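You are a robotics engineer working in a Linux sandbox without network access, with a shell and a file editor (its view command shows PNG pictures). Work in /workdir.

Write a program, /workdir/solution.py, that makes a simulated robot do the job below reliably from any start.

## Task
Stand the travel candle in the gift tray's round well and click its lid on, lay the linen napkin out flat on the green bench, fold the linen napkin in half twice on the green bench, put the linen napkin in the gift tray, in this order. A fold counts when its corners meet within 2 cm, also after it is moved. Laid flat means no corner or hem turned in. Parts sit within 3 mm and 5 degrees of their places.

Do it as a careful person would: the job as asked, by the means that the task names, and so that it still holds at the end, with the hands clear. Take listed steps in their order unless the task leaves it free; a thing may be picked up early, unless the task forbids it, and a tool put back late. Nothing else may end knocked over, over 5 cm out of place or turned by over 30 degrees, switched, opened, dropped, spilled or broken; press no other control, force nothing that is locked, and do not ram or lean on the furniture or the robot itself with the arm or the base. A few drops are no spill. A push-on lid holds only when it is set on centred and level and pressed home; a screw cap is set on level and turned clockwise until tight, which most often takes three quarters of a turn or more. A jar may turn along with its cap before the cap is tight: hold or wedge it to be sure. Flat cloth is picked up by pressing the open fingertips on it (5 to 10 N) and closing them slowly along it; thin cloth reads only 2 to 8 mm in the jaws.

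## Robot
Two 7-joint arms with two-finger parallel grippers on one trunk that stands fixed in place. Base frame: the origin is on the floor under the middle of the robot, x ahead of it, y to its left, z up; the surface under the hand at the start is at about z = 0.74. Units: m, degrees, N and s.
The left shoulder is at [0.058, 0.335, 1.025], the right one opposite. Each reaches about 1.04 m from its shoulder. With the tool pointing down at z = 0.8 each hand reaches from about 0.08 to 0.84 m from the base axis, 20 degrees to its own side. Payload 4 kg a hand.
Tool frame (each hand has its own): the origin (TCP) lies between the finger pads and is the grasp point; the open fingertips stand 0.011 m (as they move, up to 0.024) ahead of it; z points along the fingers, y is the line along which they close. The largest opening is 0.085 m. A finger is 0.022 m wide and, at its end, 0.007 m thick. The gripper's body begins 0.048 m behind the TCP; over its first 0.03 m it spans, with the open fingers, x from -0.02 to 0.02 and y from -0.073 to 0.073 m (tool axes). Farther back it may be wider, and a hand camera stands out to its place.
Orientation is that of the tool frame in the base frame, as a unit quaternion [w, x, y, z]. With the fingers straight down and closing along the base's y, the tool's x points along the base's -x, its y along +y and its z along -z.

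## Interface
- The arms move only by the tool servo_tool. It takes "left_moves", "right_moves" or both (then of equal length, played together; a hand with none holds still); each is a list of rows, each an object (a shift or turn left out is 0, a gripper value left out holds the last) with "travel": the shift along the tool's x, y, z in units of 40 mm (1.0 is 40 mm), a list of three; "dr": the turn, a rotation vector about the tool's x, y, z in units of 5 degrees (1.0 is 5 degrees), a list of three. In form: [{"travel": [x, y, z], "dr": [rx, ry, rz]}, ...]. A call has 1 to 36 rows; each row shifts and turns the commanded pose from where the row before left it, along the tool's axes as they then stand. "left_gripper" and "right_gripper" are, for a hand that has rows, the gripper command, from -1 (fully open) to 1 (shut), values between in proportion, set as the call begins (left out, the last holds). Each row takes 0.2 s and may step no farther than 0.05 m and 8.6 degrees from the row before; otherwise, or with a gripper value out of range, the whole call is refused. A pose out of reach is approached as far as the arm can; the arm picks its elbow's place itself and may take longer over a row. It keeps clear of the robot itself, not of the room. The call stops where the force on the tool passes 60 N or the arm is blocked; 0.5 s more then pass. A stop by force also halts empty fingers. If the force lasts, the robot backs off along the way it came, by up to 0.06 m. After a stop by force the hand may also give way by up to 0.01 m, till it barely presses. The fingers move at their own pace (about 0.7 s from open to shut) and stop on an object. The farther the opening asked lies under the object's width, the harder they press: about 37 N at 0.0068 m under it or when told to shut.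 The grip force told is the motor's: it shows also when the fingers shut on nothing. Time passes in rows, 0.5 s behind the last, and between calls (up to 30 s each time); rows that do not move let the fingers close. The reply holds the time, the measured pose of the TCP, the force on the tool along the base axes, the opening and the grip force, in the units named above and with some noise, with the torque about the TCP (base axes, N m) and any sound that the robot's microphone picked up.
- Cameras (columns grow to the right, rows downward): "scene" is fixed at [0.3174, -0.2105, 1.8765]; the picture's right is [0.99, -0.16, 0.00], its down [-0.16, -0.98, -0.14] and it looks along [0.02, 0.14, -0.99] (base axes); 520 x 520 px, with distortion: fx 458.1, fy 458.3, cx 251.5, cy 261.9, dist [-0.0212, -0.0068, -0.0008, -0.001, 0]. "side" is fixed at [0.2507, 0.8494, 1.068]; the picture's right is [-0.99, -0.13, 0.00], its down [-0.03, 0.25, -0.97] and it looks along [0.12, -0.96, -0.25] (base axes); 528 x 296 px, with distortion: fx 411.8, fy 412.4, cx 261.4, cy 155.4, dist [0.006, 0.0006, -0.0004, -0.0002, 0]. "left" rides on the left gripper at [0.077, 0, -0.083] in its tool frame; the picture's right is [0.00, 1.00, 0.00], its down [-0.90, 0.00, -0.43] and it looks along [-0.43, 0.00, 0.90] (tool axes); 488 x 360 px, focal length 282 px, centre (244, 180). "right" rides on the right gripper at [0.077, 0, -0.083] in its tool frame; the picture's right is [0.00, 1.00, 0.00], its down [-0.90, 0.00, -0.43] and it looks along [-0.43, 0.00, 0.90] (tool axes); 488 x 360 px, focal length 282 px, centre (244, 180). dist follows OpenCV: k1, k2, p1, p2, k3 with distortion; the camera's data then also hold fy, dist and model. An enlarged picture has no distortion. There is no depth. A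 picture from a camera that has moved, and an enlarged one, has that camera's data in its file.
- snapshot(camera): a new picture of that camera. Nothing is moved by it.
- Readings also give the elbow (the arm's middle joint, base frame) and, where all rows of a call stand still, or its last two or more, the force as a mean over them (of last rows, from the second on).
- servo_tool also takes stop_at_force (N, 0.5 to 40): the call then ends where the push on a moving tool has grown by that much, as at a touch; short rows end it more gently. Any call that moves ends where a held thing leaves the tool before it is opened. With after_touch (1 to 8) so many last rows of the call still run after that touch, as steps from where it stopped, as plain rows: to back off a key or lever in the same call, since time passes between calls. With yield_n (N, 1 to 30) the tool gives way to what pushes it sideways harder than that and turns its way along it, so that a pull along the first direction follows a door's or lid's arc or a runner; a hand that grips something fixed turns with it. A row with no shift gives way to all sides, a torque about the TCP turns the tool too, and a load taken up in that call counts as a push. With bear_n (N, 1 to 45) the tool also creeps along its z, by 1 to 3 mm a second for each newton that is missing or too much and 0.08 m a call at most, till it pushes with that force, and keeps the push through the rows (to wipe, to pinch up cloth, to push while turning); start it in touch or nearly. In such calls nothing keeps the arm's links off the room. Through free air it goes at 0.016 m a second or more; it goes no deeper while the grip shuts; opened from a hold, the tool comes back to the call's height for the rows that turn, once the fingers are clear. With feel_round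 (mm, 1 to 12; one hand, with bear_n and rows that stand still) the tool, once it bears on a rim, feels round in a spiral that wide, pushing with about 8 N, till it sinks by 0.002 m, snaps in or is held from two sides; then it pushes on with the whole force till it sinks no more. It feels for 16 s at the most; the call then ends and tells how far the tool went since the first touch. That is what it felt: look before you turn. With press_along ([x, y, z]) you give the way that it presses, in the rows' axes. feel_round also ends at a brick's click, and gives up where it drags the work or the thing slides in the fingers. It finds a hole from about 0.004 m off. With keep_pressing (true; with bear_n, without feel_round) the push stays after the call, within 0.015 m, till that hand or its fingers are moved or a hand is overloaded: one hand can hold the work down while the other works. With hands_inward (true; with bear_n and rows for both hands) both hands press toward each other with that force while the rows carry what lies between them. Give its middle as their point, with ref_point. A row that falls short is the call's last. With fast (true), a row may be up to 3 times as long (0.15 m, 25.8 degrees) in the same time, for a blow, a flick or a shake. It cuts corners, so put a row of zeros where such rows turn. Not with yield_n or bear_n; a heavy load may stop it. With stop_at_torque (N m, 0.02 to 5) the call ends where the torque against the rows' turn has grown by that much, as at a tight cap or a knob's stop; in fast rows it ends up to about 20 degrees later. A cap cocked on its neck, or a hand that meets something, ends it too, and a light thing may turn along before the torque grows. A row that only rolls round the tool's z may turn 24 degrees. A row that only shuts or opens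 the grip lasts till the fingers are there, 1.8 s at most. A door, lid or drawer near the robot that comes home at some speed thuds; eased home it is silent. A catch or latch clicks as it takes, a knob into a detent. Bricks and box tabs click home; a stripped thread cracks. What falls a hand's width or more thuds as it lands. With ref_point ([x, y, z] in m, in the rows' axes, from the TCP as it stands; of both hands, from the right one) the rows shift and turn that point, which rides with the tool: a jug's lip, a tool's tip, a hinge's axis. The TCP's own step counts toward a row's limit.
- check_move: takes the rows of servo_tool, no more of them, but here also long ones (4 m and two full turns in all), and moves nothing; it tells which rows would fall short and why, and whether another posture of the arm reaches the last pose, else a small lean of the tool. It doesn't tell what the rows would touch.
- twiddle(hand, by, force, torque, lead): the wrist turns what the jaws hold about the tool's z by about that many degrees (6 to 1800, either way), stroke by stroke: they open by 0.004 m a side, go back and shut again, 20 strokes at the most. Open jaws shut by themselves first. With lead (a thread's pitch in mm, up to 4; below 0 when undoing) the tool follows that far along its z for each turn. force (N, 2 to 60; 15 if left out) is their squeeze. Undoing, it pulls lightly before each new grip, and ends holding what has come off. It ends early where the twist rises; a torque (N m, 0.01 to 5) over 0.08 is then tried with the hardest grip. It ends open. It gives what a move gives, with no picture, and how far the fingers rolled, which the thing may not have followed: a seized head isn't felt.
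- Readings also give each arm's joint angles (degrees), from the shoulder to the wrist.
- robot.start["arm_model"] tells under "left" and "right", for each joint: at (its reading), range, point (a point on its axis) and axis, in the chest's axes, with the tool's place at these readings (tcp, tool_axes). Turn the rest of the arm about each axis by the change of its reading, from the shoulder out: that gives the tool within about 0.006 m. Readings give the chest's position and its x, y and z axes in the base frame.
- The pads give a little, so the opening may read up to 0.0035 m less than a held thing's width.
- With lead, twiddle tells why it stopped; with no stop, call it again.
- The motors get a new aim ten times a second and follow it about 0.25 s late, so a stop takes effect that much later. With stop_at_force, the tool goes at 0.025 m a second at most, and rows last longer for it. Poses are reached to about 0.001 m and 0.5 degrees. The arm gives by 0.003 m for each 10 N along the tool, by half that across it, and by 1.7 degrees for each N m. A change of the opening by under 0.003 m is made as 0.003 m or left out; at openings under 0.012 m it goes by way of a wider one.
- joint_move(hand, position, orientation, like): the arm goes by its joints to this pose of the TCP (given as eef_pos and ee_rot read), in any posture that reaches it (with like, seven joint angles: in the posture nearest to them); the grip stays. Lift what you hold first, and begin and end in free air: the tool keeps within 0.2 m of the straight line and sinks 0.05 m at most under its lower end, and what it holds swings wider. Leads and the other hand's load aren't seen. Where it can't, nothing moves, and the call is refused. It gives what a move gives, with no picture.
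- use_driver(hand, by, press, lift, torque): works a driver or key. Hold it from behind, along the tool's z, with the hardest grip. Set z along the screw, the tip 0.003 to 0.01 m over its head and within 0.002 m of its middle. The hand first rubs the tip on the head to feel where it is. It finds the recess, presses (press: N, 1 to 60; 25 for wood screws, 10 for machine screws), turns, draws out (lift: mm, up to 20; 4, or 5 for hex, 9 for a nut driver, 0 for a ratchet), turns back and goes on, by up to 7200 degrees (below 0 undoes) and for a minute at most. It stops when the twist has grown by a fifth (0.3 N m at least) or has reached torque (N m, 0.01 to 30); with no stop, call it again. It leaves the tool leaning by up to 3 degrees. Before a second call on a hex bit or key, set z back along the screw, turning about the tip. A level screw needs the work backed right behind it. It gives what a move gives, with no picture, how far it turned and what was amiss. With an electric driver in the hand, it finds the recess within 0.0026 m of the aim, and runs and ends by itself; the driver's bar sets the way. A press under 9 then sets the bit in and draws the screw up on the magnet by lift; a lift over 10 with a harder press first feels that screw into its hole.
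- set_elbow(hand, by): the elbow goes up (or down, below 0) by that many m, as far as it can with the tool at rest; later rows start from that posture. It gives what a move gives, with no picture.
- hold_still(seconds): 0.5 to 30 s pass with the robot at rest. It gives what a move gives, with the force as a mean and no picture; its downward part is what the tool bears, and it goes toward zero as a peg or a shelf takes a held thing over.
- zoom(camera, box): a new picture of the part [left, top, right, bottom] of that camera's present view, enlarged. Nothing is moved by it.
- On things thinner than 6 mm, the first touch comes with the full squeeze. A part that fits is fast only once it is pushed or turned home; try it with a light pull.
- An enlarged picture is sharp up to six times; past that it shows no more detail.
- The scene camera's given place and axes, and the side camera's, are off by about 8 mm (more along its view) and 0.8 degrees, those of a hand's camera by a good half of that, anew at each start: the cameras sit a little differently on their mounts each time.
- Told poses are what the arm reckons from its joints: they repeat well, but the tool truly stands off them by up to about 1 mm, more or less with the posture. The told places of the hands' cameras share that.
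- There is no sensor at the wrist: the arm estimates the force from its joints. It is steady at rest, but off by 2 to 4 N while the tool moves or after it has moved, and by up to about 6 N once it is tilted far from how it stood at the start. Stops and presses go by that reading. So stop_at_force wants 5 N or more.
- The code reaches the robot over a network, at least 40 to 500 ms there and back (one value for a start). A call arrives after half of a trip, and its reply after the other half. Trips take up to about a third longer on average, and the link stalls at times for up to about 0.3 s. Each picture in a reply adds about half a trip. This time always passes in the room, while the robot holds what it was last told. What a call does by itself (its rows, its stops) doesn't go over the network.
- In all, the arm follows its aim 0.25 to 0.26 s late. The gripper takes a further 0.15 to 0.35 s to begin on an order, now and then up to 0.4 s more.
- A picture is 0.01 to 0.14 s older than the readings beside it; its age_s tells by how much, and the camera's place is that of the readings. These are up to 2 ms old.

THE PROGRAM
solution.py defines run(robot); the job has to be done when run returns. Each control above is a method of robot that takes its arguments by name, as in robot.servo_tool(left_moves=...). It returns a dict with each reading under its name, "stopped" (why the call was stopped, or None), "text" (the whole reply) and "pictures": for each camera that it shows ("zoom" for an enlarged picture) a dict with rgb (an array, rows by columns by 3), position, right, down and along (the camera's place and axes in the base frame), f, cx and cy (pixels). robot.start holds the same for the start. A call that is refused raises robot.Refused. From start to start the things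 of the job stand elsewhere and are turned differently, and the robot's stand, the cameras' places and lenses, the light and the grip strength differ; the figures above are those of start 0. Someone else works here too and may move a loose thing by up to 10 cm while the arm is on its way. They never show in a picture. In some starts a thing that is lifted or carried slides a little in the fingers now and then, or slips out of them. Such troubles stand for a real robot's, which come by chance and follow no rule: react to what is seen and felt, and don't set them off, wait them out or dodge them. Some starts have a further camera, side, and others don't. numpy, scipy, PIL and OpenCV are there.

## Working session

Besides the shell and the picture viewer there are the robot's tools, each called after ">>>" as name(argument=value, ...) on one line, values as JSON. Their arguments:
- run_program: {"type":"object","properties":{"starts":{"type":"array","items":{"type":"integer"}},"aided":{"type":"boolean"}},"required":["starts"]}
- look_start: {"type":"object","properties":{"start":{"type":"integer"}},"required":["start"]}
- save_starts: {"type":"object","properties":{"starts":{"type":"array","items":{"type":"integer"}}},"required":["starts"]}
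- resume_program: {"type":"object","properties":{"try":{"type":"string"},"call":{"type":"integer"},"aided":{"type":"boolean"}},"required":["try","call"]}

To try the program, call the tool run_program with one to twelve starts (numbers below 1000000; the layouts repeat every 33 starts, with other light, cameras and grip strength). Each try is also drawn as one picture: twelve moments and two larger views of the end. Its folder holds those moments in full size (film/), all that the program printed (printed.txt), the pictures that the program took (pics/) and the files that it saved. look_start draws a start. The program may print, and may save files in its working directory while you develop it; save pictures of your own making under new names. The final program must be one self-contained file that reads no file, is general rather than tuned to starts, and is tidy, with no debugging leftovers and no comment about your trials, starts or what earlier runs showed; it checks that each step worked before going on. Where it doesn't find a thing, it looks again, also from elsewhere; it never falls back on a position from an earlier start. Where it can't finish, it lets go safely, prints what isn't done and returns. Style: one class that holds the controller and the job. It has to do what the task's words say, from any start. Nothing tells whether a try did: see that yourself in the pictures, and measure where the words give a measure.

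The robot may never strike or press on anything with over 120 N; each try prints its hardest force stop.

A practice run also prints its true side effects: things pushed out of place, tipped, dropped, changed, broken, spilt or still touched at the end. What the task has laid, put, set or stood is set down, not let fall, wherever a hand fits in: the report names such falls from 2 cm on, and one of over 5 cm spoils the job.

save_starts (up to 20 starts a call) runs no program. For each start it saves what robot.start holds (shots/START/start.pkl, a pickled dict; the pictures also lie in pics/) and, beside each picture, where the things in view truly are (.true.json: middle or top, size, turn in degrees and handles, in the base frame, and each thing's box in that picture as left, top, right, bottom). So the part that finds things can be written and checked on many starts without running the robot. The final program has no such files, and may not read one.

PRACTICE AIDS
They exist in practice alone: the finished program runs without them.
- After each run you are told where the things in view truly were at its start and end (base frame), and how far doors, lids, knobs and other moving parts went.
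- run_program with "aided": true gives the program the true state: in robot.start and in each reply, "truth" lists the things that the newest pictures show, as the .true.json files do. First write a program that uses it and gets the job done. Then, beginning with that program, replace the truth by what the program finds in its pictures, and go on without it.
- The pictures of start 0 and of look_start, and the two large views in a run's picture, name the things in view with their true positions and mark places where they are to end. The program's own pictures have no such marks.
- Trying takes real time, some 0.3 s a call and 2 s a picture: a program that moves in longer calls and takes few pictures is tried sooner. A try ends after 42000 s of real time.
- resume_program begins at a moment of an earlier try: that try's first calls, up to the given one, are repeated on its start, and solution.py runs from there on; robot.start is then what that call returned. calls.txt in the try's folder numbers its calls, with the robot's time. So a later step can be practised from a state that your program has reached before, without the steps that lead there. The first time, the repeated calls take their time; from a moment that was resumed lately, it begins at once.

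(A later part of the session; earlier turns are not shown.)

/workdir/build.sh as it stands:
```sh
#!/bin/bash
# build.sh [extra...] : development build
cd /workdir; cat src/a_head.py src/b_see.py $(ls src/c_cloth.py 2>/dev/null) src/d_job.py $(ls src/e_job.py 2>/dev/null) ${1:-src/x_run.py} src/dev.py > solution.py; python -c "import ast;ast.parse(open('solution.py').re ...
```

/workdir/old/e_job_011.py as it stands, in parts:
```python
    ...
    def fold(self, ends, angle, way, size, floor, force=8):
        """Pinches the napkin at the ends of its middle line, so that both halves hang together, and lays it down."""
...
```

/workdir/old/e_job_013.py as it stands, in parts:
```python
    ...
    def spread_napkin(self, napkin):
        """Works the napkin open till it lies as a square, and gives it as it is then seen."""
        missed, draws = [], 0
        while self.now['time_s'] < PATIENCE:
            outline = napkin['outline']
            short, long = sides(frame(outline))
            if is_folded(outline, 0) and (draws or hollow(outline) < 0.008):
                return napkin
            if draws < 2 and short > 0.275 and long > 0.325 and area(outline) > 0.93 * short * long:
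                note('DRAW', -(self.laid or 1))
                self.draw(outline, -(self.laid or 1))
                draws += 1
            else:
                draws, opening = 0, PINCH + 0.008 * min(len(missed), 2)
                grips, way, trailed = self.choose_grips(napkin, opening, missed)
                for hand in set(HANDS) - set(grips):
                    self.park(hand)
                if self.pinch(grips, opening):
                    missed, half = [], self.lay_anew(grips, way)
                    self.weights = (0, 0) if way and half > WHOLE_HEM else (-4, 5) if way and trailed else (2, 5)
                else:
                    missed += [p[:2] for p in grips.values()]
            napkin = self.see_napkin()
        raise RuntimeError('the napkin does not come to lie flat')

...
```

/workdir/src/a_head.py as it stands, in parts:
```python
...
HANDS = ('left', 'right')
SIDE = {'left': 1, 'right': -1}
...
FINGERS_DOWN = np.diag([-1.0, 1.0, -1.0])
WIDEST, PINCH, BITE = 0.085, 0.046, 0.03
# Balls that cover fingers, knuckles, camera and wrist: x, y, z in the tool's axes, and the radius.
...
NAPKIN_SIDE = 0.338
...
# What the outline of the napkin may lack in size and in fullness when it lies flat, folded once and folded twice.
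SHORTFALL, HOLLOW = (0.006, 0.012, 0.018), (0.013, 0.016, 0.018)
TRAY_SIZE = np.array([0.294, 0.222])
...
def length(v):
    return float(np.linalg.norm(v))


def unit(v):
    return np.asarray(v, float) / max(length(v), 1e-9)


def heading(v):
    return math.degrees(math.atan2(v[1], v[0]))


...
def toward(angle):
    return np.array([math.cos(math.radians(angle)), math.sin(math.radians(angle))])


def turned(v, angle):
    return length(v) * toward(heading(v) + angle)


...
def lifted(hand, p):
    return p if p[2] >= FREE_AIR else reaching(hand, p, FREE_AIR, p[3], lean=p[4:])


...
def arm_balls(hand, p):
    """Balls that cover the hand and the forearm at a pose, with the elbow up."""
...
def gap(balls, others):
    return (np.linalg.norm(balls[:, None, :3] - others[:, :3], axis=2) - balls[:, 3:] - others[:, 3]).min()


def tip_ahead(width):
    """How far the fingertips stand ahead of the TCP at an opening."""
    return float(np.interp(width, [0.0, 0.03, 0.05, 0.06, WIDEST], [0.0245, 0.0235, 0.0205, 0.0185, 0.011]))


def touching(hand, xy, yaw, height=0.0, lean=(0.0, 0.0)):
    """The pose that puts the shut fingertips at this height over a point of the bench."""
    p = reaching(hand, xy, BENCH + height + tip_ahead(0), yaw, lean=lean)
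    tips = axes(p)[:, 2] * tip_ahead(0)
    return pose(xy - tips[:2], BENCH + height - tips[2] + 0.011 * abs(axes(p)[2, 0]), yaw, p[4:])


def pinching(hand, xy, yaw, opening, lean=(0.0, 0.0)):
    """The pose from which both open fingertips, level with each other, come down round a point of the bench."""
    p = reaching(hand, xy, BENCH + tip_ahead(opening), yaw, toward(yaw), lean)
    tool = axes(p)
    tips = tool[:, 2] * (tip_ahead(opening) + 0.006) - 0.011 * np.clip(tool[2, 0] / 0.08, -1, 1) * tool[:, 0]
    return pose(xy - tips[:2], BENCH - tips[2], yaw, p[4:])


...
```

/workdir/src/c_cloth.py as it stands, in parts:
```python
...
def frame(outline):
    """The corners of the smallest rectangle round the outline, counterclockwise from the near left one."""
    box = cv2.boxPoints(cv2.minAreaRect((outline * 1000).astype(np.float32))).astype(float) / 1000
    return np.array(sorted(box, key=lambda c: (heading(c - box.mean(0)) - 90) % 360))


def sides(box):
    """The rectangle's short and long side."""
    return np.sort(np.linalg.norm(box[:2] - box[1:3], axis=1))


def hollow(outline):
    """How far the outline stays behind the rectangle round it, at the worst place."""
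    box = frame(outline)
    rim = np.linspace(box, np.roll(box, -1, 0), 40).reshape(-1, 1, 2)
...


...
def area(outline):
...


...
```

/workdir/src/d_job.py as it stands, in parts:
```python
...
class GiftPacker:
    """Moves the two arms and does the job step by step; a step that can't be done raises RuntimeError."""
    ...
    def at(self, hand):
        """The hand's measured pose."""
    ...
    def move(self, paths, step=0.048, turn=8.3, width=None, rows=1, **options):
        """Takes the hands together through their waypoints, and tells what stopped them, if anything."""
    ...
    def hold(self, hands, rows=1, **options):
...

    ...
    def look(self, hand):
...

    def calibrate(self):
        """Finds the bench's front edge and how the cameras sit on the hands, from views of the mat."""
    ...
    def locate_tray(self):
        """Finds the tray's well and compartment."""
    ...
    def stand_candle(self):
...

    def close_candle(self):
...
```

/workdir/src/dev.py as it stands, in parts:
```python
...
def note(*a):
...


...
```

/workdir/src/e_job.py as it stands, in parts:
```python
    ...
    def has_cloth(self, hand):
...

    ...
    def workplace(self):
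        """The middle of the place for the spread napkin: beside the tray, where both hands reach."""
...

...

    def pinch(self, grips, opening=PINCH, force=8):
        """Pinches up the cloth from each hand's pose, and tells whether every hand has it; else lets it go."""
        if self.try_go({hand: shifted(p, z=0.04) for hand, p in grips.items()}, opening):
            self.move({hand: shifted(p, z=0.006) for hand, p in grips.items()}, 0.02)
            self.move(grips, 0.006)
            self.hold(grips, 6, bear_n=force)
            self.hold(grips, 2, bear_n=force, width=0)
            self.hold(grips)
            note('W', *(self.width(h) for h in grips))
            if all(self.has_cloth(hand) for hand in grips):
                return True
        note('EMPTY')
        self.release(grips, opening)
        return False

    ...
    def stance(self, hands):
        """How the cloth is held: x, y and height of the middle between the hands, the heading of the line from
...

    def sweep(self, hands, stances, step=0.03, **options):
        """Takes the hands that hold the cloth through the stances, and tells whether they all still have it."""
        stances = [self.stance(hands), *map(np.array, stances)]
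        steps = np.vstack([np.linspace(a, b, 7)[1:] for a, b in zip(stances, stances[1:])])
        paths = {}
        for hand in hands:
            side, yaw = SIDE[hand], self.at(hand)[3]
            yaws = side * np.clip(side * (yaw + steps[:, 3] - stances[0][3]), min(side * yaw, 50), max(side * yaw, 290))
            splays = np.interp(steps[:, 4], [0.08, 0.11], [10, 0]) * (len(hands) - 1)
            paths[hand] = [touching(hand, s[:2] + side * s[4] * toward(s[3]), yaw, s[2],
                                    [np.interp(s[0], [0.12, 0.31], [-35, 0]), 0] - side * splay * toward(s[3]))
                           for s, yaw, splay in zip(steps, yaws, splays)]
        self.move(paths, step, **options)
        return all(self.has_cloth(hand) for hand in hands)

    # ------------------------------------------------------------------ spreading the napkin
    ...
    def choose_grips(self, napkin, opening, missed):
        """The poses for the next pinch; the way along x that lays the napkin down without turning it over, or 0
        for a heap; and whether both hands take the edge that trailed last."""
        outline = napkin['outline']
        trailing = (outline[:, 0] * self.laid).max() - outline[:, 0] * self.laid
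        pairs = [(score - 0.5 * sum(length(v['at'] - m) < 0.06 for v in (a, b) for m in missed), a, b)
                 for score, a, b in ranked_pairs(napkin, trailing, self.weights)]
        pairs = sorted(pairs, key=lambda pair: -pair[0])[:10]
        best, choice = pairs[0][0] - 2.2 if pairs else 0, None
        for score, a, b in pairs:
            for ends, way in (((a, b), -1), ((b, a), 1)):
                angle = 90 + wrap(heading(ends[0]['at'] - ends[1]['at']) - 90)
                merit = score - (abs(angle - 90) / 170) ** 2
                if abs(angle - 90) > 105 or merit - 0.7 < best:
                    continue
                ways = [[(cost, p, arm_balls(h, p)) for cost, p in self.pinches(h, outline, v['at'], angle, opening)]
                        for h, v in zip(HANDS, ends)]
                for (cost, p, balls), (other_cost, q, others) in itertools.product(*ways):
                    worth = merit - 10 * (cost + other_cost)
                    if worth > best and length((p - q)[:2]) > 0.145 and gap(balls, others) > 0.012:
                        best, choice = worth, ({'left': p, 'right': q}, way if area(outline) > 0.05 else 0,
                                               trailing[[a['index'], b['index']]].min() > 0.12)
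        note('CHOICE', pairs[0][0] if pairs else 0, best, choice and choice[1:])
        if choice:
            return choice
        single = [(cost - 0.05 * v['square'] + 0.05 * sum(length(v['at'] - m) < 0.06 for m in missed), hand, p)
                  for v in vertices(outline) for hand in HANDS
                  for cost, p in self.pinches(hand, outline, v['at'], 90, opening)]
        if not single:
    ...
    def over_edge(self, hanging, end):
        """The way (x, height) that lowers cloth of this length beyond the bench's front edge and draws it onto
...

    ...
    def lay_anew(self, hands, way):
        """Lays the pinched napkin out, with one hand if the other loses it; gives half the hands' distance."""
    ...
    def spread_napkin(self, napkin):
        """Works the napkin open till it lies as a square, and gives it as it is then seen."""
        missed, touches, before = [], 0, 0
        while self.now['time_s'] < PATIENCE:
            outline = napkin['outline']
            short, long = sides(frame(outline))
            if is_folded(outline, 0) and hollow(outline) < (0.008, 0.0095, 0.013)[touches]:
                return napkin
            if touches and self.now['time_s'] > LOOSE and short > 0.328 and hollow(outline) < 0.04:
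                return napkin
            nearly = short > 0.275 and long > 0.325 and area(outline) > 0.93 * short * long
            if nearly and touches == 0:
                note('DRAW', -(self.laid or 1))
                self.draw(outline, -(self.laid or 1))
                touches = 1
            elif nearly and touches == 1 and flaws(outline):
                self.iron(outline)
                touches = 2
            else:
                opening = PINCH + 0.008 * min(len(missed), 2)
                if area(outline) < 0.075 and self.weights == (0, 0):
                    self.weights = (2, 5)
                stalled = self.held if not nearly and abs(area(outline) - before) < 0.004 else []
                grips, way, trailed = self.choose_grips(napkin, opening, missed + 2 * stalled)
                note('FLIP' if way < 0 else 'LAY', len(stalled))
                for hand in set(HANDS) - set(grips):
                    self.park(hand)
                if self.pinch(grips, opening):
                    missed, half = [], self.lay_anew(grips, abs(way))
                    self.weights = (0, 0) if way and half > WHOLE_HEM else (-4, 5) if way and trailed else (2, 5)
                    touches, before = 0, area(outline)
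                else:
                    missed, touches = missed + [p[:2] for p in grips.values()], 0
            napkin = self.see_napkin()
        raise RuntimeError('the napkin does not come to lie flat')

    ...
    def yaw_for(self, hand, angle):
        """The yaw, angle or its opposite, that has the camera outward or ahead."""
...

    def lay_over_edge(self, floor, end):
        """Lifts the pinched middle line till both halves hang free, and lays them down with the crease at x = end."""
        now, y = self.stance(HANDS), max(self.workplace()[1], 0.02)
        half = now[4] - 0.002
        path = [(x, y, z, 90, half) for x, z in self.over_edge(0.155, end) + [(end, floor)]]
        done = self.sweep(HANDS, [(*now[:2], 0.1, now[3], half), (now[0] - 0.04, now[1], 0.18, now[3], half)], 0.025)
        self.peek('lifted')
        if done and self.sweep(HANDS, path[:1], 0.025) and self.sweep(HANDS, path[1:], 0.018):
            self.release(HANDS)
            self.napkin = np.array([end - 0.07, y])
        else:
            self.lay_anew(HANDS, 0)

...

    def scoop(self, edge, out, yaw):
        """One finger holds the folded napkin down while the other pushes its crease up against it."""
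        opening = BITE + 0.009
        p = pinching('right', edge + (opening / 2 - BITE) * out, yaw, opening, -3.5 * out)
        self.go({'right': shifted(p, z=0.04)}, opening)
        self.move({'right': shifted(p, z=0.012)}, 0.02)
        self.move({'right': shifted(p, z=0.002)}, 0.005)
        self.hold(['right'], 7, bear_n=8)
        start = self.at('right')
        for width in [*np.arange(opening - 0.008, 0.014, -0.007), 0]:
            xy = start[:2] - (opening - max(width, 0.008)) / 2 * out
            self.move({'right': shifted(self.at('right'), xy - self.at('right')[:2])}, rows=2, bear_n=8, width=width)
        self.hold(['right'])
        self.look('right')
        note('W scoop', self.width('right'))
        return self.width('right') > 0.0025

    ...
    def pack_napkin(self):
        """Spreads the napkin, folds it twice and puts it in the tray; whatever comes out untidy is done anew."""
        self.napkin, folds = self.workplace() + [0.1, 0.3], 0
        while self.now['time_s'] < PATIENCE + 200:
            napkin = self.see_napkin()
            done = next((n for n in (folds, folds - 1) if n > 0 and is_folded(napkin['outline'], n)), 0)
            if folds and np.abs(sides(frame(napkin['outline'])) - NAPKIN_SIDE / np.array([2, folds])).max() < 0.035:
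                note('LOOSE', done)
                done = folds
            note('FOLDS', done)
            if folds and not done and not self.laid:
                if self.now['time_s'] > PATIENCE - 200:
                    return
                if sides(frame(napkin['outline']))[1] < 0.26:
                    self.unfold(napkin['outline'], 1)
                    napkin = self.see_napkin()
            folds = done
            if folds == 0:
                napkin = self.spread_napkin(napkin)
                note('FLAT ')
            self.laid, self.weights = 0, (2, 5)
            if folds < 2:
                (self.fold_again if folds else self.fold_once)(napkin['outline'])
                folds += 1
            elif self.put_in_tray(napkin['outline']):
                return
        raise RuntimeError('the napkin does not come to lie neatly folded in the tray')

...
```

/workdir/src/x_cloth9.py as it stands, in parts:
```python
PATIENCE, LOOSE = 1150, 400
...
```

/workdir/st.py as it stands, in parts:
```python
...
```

```bash
cd /workdir && cp src/e_job.py old/e_job_018.py && python - <<'EOF'
s=open('src/e_job.py').read()
def rep(a,b):
    global s
    assert s.count(a)==1,(s.count(a),a)
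    s=s.replace(a,b)
rep('''    def pinch(self, grips, opening=PINCH, force=8):''','''    def pinch(self, grips, opening=PINCH):''')
rep('''            self.hold(grips, 6, bear_n=force)
            self.hold(grips, 2, bear_n=force, width=0)
            self.hold(grips)
            note('W', *(self.width(h) for h in grips))
''','''            self.hold(grips, 6, bear_n=8)
            for width in (0.06, 0.04, 0.02, 0) if opening == DEEP_PINCH else (0,):
                self.hold(grips, 2, bear_n=8, width=width)
            note('W', *('%.1f/%.0f' % (self.width(h) * 1e3, self.now[h + '_grasp_force']) for h in grips))
            self.hold(grips, width=0)
            note('W', *('%.1f/%.0f' % (self.width(h) * 1e3, self.now[h + '_grasp_force']) for h in grips))
''')
a=s.index("        paths = {}\n"); b=s.index("        return all(self.has_cloth(hand) for hand in hands)\n")
s=s[:a]+'''        start, paths = {hand: SIDE[hand] * self.at(hand)[3] for hand in hands}, {hand: [] for hand in hands}
        for x, y, z, angle, half in steps:
            yaws = {hand: SIDE[hand] * np.clip(yaw + SIDE[hand] * (angle - stances[0][3]), min(yaw, 50), max(yaw, 290))
                    for hand, yaw in start.items()}
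            lean, way = [np.interp(x, [0.12, 0.31], [-35, 0]), 0], toward(angle)
            poses = kept_apart(lambda splay: {
                h: touching(h, [x, y] + SIDE[h] * half * way, yaws[h], z, lean - SIDE[h] * splay * way) for h in hands},
                np.interp(half, [0.08, 0.11], [10, 0]) * (len(hands) - 1))
            for hand in hands:
                paths[hand].append(poses[hand])
        self.move(paths, step, **options)
'''+s[b:]
rep("merit = score - (abs(angle - 90) / 170) ** 2","merit = score - (abs(angle - 90) / 170) ** 2 + 0.2 * way * spread")
rep("        best, choice = pairs[0][0] - 2.2 if pairs else 0, None\n","        best, choice, spread = pairs[0][0] - 2.2 if pairs else 0, None, area(outline) > 0.05\n")
rep("way if area(outline) > 0.05 else 0,","way * spread,")
rep("""            if touches and self.now['time_s'] > LOOSE and short > 0.328 and hollow(outline) < 0.04:
                return napkin
""","")
rep("                note('FLIP' if way < 0 else 'LAY', len(stalled))\n","")
rep("self.lay_anew(grips, abs(way))","self.lay_anew(grips, way)")
a=s.index("    def lay_over_edge"); b=s.index("    def scoop(")
s=s[:a]+'''    def fold(self, grips, opening, hems):
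        """Pinches up the middle line, lifts it till both halves hang free, and lays them down with their ends at x = hems."""
        if not self.pinch(grips, opening):
            return
        now, y, hanging = self.stance(HANDS), max(self.workplace()[1], 0.02), (NAPKIN_SIDE - opening) / 2
        half, end, floor = now[4] - 0.002, hems + hanging, 0.09 * opening
        lift = [(*now[:2], 0.1, now[3], half), (now[0] - 0.04, now[1], hanging + 0.034, now[3], half)]
        path = [(x, y, z, 90, half) for x, z in self.over_edge(hanging + 0.009, end) + [(end, floor), (end + 0.7 * opening, floor)]]
        if self.sweep(HANDS, lift, 0.025) and self.peek('lifted') and self.sweep(HANDS, path[:1], 0.025) and self.sweep(HANDS, path[1:-1], 0.018):
            self.peek('down')
            self.sweep(HANDS, path[-1:], 0.007, width=0.75 * opening)
            self.move({hand: lifted(hand, self.at(hand)) for hand in HANDS})
            self.napkin = np.array([hems + NAPKIN_SIDE / 4, y])
        else:
            self.lay_anew(HANDS, 0)

    def peek(self, tag):
        note('PEEK', tag, *(self.width(h) for h in HANDS))
        return self.look('right')

    def fold_once(self, outline):
        box = frame(outline)
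        ends = [box[[0, 3]].mean(0), box[[1, 2]].mean(0)]
        across = heading(ends[0] - ends[1])
        self.fold({hand: pinching(hand, end - SIDE[hand] * 0.012 * toward(across), self.yaw_for(hand, across), PINCH)
                   for hand, end in zip(HANDS, ends)}, PINCH, max(self.front + 0.045, 0.39))

    def fold_again(self, outline):
        """Takes the middles of the crease and of the hems, in a pinch so deep that the lower layer comes along."""
        box = frame(outline)
        crease, hem = (outline[np.linalg.norm(outline - box[k].mean(0), axis=1).argmin()] for k in ([2, 3], [0, 1]))
        out = turned(unit(box[0] + box[3] - box[1] - box[2]), -90)
        crease, hem = (box.mean(0) + (end - box.mean(0)) @ out * out for end in (crease, hem))
        crease = hem + out * min(length(crease - hem), NAPKIN_SIDE / 2)
        self.fold(kept_apart(lambda splay: {
            'left': pinching('left', crease - 0.013 * out, heading(out) + 180, DEEP_PINCH, (3 - splay) * out),
            'right': pinching('right', hem + splay / 2000 * out, heading(out) - 180, DEEP_PINCH, splay * out)}, 12),
            DEEP_PINCH, self.front + 0.05)

'''+s[b:]
rep("if folds and np.abs(sides(frame(napkin['outline'])) - NAPKIN_SIDE / np.array([2, folds])).max() < 0.035:",
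    "if folds and np.abs(sides(frame(napkin['outline'])) - NAPKIN_SIDE / np.array([2, folds]) + 0.007).max() < 0.022 and hollow(napkin['outline']) < 0.027:")
open('src/e_job.py','w').write(s)
s=open('src/a_head.py').read()
rep("WIDEST, PINCH, BITE = 0.085, 0.046, 0.03","WIDEST, DEEP_PINCH, PINCH, BITE = 0.085, 0.08, 0.046, 0.03")
rep("(0.013, 0.016, 0.018)","(0.013, 0.021, 0.018)")
rep('''def tip_ahead(width):''','''def kept_apart(poses_at, least):
    """The hands' poses, as poses_at gives them for the smallest lean apart that keeps them clear of each other."""
    for splay in least + np.arange(0, 21, 2):
        poses = poses_at(splay)
        if len(poses) < 2 or gap(*(arm_balls(hand, p) for hand, p in poses.items())) > 0.008:
            break
    return poses


def tip_ahead(width):''')
open('src/a_head.py','w').write(s)
EOF
cat > src/x_cloth10.py <<'EOF'


PATIENCE = 1400


def run(robot):
    job = GiftPacker(robot)
    job.repeat = True
    job.calibrate()
    note('mount', job.mount, 'front', job.front)
    job.locate_tray()
    job.stand_candle()
    job.close_candle()
    robot.parts = False
    note('VARIANT', job.front, 'tray', job.tray, job.tray_axis)
    job.pack_napkin()
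EOF
./build.sh src/x_cloth10.py; cat h.py; cat fake.py
```

```text
import sys; sys.path.insert(0,'/workdir')
from cv import *
from st import groups
from fake import G,Fake,load
J=G['GiftPacker']
def outl(run,i): return pickle.load(open(f'ds/{run}.pkl','rb'))[i]['napkin']
def rect(c,a,b,t=0):
    pts=grid_around(c,.3,.0015,0); d=pts[...,:2]-c; o=trace((abs(d@toward(t))<a/2)&(abs(d@toward(t+90))<b/2),pts); return {'outline':o,'red':np.zeros(len(o),bool),'whole':True}
FRONT=float(sys.argv[1]); TY=float(sys.argv[2]); X=max(FRONT+.205,.525); Y=max(TY+.336,0)
def cal(s): s.front=FRONT; s.well=np.array([FRONT+.08,TY]); s.tray=s.well+[.111,0]; s.tray_axis=np.array([-1.,0])
J.calibrate=cal
for n in ('locate_tray','stand_candle','close_candle'): setattr(J,n,lambda s:None)
J.see_napkin=lambda s:seq.pop(0); J.look=lambda s,h:None; J.report=lambda *a:None
G['find_newcomer']=lambda *a:rect((FRONT+.224,TY),.17,.17)['outline']
o=Fake.servo_tool
def st_(s,**k):
    r=o(s,**k)
    for h in HANDS: r[h+'_width']=max(r[h+'_width'],0.004)
    ps={h:job_at(r,h) for h in HANDS}
    if V: print({a.replace('_moves','').replace('_gripper','G'):(len(b) if 'moves' in a else round(b,2)) for a,b in k.items()},*[np.round(ps[h],3) for h in HANDS if h+'_moves' in k],'gap %.3f'%gap(*[arm_balls(h,ps[h]) for h in HANDS]))
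    return r
def job_at(r,h):
    j=J.__new__(J); j.now=r; return j.at(h)
Fake.servo_tool=st_
st=load('008_start2')[0][2]
for x,V in ((0.4353,int(sys.argv[3])==1),(0.5181,int(sys.argv[3])==0)):
    st=dict(st,left_eef_pos=[x,.2,1.0],right_eef_pos=[.45,-.2,1.0]); print('=====',x)
    seq=([outl('008_start28',0),outl('012_start27',2)] if not V else [])+[outl('013_start5',7),outl('013_start5',7),outl('013_start5',7),rect((X,Y),.336,.336),rect((FRONT+.122,max(Y,.02)),.168,.336,3),rect((FRONT+.122,max(Y,.02)),.17,.17,3)]
    if V: seq=seq[3:]
    try: G['_run'](Fake(st))
    except IndexError: print('end')
# dry run: replays a recorded run's pictures with a perfect robot, to catch coding errors
import sys,pickle,numpy as np
from rl import *
from scipy.spatial.transform import Rotation
src=open('solution.py').read(); G={}; exec(src,G)
class Fake:
    Refused=type('Refused',(Exception,),{})
    def __init__(s,start): s.start=start; s.r=dict(start); s.r['pictures']={}; s.r['stopped']=None; s.r['text']=''
    def _fix(s,h):
        p=np.array(s.r[h+'_eef_pos']); q=s.r[h+'_ee_rot']; R=Rotation.from_quat(q[1:]+q[:1]).as_matrix()
        sd=G['SIDE'][h]; yaw=G['heading'](-R[:2,0]); az=G['heading'](p-G['SHOULDER'][h])
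        s.r[h+'_joint angles']=[0]*6+[G['wrap'](sd*(az-yaw)+180)]
    def servo_tool(s,**k):
        s.r=dict(s.r)
        for h in ('left','right'):
            if h+'_moves' in k:
                p=np.array(s.r[h+'_eef_pos']); q=s.r[h+'_ee_rot']; R=Rotation.from_quat(q[1:]+q[:1])
                rows=k[h+'_moves']; assert len(rows)<=36
                for m in rows[:len(rows)//3+1 if 'stop_at_force' in k else 99]:
                    assert np.linalg.norm(m['travel'])*.04<=.05*(3 if k.get('fast') else 1) and np.linalg.norm(m['dr'])*5<=8.6*(3 if k.get('fast') else 1),m
                    p=p+R.apply(np.array(m['travel'])*.04); R=R*Rotation.from_rotvec(np.array(m['dr'])*5,degrees=True)
                x,y,z,w=R.as_quat(); s.r[h+'_eef_pos']=p.tolist(); s.r[h+'_ee_rot']=[w,x,y,z]; s._fix(h)
                if h+'_gripper' in k: s.r[h+'_width']=max(0.002,(1-k[h+'_gripper'])/2*.085)
        return s.r
    def joint_move(s,hand,position,orientation,like):
        s.r=dict(s.r); s.r[hand+'_eef_pos']=position; s.r[hand+'_ee_rot']=list(orientation); s._fix(hand); return s.r
    def snapshot(s,camera): return s.r
```

```bash
cd /workdir && sed -i 's/J.look=lambda s,h:None/J.look=lambda s,h:True/' h.py && python h.py 0.458 -0.4 1 2>&1 | sed 's/  */ /g' | cut -c1-190 | head -48; python h.py 0.208 -0.4 1 2>&1 | sed 's/  */ /g' | cut -c1-190 | sed -n 20,40p
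```

```text
===== 0.4353
 mount {'left': array([0., 0., 0., 0., 0., 0.]), 'right': array([0., 0., 0., 0., 0., 0.])} front 0.458
 VARIANT 0.458 tray [0.649, -0.4] [-1.0, 0.0]
 FOLDS 0
 FLAT 
{'left': 2, 'right': 2, 'leftG': -0.08, 'rightG': -0.08} [ 0.662 0.154 0.807 270. 0. 0. ] [ 0.662 -0.156 0.807 -270. 0. -0. ] gap 0.186
{'left': 2, 'right': 2} [ 0.662 0.154 0.773 270. 0. 0. ] [ 0.662 -0.156 0.773 -270. 0. -0. ] gap 0.186
{'left': 1, 'right': 1} [ 0.662 0.154 0.767 270. 0. 0. ] [ 0.662 -0.156 0.767 -270. 0. -0. ] gap 0.186
{'left': 6, 'right': 6, 'bear_n': 8} [ 0.662 0.154 0.767 270. 0. 0. ] [ 0.662 -0.156 0.767 -270. 0. -0. ] gap 0.186
{'left': 2, 'right': 2, 'bear_n': 8, 'leftG': 1.0, 'rightG': 1.0} [ 0.662 0.154 0.767 270. 0. 0. ] [ 0.662 -0.156 0.767 -270. 0. -0. ] gap 0.186
 W 4.0/0 4.0/0
{'left': 1, 'right': 1, 'leftG': 1.0, 'rightG': 1.0} [ 0.662 0.154 0.767 270. 0. 0. ] [ 0.662 -0.156 0.767 -270. 0. -0. ] gap 0.186
 W 4.0/0 4.0/0
{'left': 8, 'right': 8} [ 0.622 0.152 0.944 270. 0. 0. ] [ 0.622 -0.154 0.944 -270. 0. -0. ] gap 0.182
 PEEK lifted 0.004 0.004
{'left': 10, 'right': 10} [ 0.384 0.173 0.95 270. 0. 0. ] [ 0.384 -0.133 0.95 -270. 0. -0. ] gap 0.182
{'left': 20, 'right': 20} [ 0.649 0.173 0.769 270. 0. 0. ] [ 0.649 -0.133 0.769 -270. 0. -0. ] gap 0.182
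 PEEK down 0.004 0.004
{'left': 5, 'right': 5, 'leftG': 0.19, 'rightG': 0.19} [ 0.681 0.173 0.769 270. 0. 0. ] [ 0.681 -0.133 0.769 -270. 0. -0. ] gap 0.182
{'left': 3, 'right': 3} [ 0.681 0.173 0.89 270. 0. 0. ] [ 0.681 -0.133 0.89 -270. 0. -0. ] gap 0.182
 LOOSE 1
 FOLDS 1
{'left': 2, 'right': 2, 'leftG': -0.88, 'rightG': -0.88} [ 0.641 0.023 0.8 183.012 -7.989 -0.42 ] [ 0.51 0.016 0.8 -176.988 11.983 0.631] gap 0.009
{'left': 2, 'right': 2} [ 0.641 0.023 0.766 183.012 -7.989 -0.42 ] [ 0.51 0.016 0.766 -176.988 11.983 0.631] gap 0.016
{'left': 1, 'right': 1} [ 0.641 0.023 0.76 183.012 -7.989 -0.42 ] [ 0.51 0.016 0.76 -176.988 11.983 0.631] gap 0.017
{'left': 6, 'right': 6, 'bear_n': 8} [ 0.641 0.023 0.76 183.012 -7.989 -0.42 ] [ 0.51 0.016 0.76 -176.988 11.983 0.631] gap 0.017
{'left': 2, 'right': 2, 'bear_n': 8, 'leftG': -0.41, 'rightG': -0.41} [ 0.641 0.023 0.76 183.012 -7.989 -0.42 ] [ 0.51 0.016 0.76 -176.988 11.983 0.631] gap 0.017
{'left': 2, 'right': 2, 'bear_n': 8, 'leftG': 0.06, 'rightG': 0.06} [ 0.641 0.023 0.76 183.012 -7.989 -0.42 ] [ 0.51 0.016 0.76 -176.988 11.983 0.631] gap 0.017
{'left': 2, 'right': 2, 'bear_n': 8, 'leftG': 0.53, 'rightG': 0.53} [ 0.641 0.023 0.76 183.012 -7.989 -0.42 ] [ 0.51 0.016 0.76 -176.988 11.983 0.631] gap 0.017
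{'left': 2, 'right': 2, 'bear_n': 8, 'leftG': 1.0, 'rightG': 1.0} [ 0.641 0.023 0.76 183.012 -7.989 -0.42 ] [ 0.51 0.016 0.76 -176.988 11.983 0.631] gap 0.017
 W 4.0/0 4.0/0
{'left': 1, 'right': 1, 'leftG': 1.0, 'rightG': 1.0} [ 0.641 0.023 0.76 183.012 -7.989 -0.42 ] [ 0.51 0.016 0.76 -176.988 11.983 0.631] gap 0.017
 W 4.0/0 4.0/0
{'left': 8, 'right': 8} [ 0.601 0.024 0.929 183.012 -12.251 -1.739] [ 0.471 0.016 0.929 -176.988 13.981 0.736] gap 0.017
 PEEK lifted 0.004 0.004
{'left': 13, 'right': 13} [ 0.384 0.084 0.934 269.999 -0. -10. ] [ 0.384 -0.044 0.934 -90.001 0. 10. ] gap 0.019
{'left': 19, 'right': 19} [ 0.637 0.084 0.773 269.999 0. -10. ] [ 0.637 -0.044 0.773 -90.001 0. 10. ] gap 0.019
 PEEK down 0.004 0.004
{'left': 9, 'right': 9, 'leftG': -0.41, 'rightG': -0.41} [ 0.693 0.084 0.773 269.999 -0. -10. ] [ 0.693 -0.044 0.773 -90.001 0. 10. ] gap 0.019
{'left': 3, 'right': 3} [ 0.693 0.084 0.89 269.999 -0. -10. ] [ 0.693 -0.044 0.89 -90.001 0. 10. ] gap 0.019
 LOOSE 2
 FOLDS 2
{'right': 1, 'rightG': -1.0} [ 0.652 -0.4 1. -180. 10. 0. ] gap 0.620
{'right': 2, 'rightG': 0.08} [ 0.655 0.028 0.808 -86.987 -3.6 1.813] gap 0.343
{'right': 2} [ 0.655 0.028 0.78 -86.987 -3.6 1.813] gap 0.354
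{'right': 2} [ 0.655 0.028 0.77 -86.987 -3.6 1.813] gap 0.359
{'right': 7, 'bear_n': 8} [ 0.655 0.028 0.77 -86.987 -3.6 1.813] gap 0.359
{'right': 2, 'bear_n': 8, 'rightG': 0.27} [ 0.651 0.028 0.77 -86.987 -3.6 1.813] gap 0.356
{'left': 3, 'right': 3} [ 0.568 0.173 0.89 270. 0. -0. ] [ 0.568 -0.133 0.89 -270. -0. 0. ] gap 0.182
 LOOSE 1
 FOLDS 1
{'left': 2, 'right': 2, 'leftG': -0.88, 'rightG': -0.88} [ 0.392 0.023 0.8 183.012 -8.988 -0.473] [ 0.26 0.016 0.8 -176.988 11.983 0.631] gap 0.025
{'left': 2, 'right': 2} [ 0.392 0.023 0.766 183.012 -8.988 -0.473] [ 0.26 0.016 0.766 -176.988 11.983 0.631] gap 0.025
{'left': 1, 'right': 1} [ 0.392 0.023 0.76 183.012 -8.988 -0.473] [ 0.26 0.016 0.76 -176.988 11.983 0.631] gap 0.025
{'left': 6, 'right': 6, 'bear_n': 8} [ 0.392 0.023 0.76 183.012 -8.988 -0.473] [ 0.26 0.016 0.76 -176.988 11.983 0.631] gap 0.025
{'left': 2, 'right': 2, 'bear_n': 8, 'leftG': -0.41, 'rightG': -0.41} [ 0.392 0.023 0.76 183.012 -8.988 -0.473] [ 0.26 0.016 0.76 -176.988 11.983 0.631] gap 0.025
{'left': 2, 'right': 2, 'bear_n': 8, 'leftG': 0.06, 'rightG': 0.06} [ 0.392 0.023 0.76 183.012 -8.988 -0.473] [ 0.26 0.016 0.76 -176.988 11.983 0.631] gap 0.025
{'left': 2, 'right': 2, 'bear_n': 8, 'leftG': 0.53, 'rightG': 0.53} [ 0.392 0.023 0.76 183.012 -8.988 -0.473] [ 0.26 0.016 0.76 -176.988 11.983 0.631] gap 0.025
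{'left': 2, 'right': 2, 'bear_n': 8, 'leftG': 1.0, 'rightG': 1.0} [ 0.392 0.023 0.76 183.012 -8.988 -0.473] [ 0.26 0.016 0.76 -176.988 11.983 0.631] gap 0.025
 W 4.0/0 4.0/0
{'left': 1, 'right': 1, 'leftG': 1.0, 'rightG': 1.0} [ 0.392 0.023 0.76 183.012 -8.988 -0.473] [ 0.26 0.016 0.76 -176.988 11.983 0.631] gap 0.025
 W 4.0/0 4.0/0
{'left': 8, 'right': 8} [ 0.352 0.023 0.929 183.012 -14.297 -0.526] [ 0.225 0.016 0.928 -176.988 5.675 0.526] gap 0.019
 PEEK lifted 0.004 0.004
{'left': 15, 'right': 15} [ 0.162 0.084 0.931 270. -29.474 -10. ] [ 0.162 -0.044 0.931 -90. -29.474 10. ] gap 0.015
{'left': 17, 'right': 17} [ 0.387 0.084 0.773 270. -0. -10. ] [ 0.387 -0.044 0.773 -90. 0. 10. ] gap 0.019
 PEEK down 0.004 0.004
{'left': 9, 'right': 9, 'leftG': -0.41, 'rightG': -0.41} [ 0.443 0.084 0.773 270. 0. -10. ] [ 0.443 -0.044 0.773 -90. 0. 10. ] gap 0.019
{'left': 3, 'right': 3} [ 0.443 0.084 0.89 270. 0. -10. ] [ 0.443 -0.044 0.89 -90. 0. 10. ] gap 0.019
```

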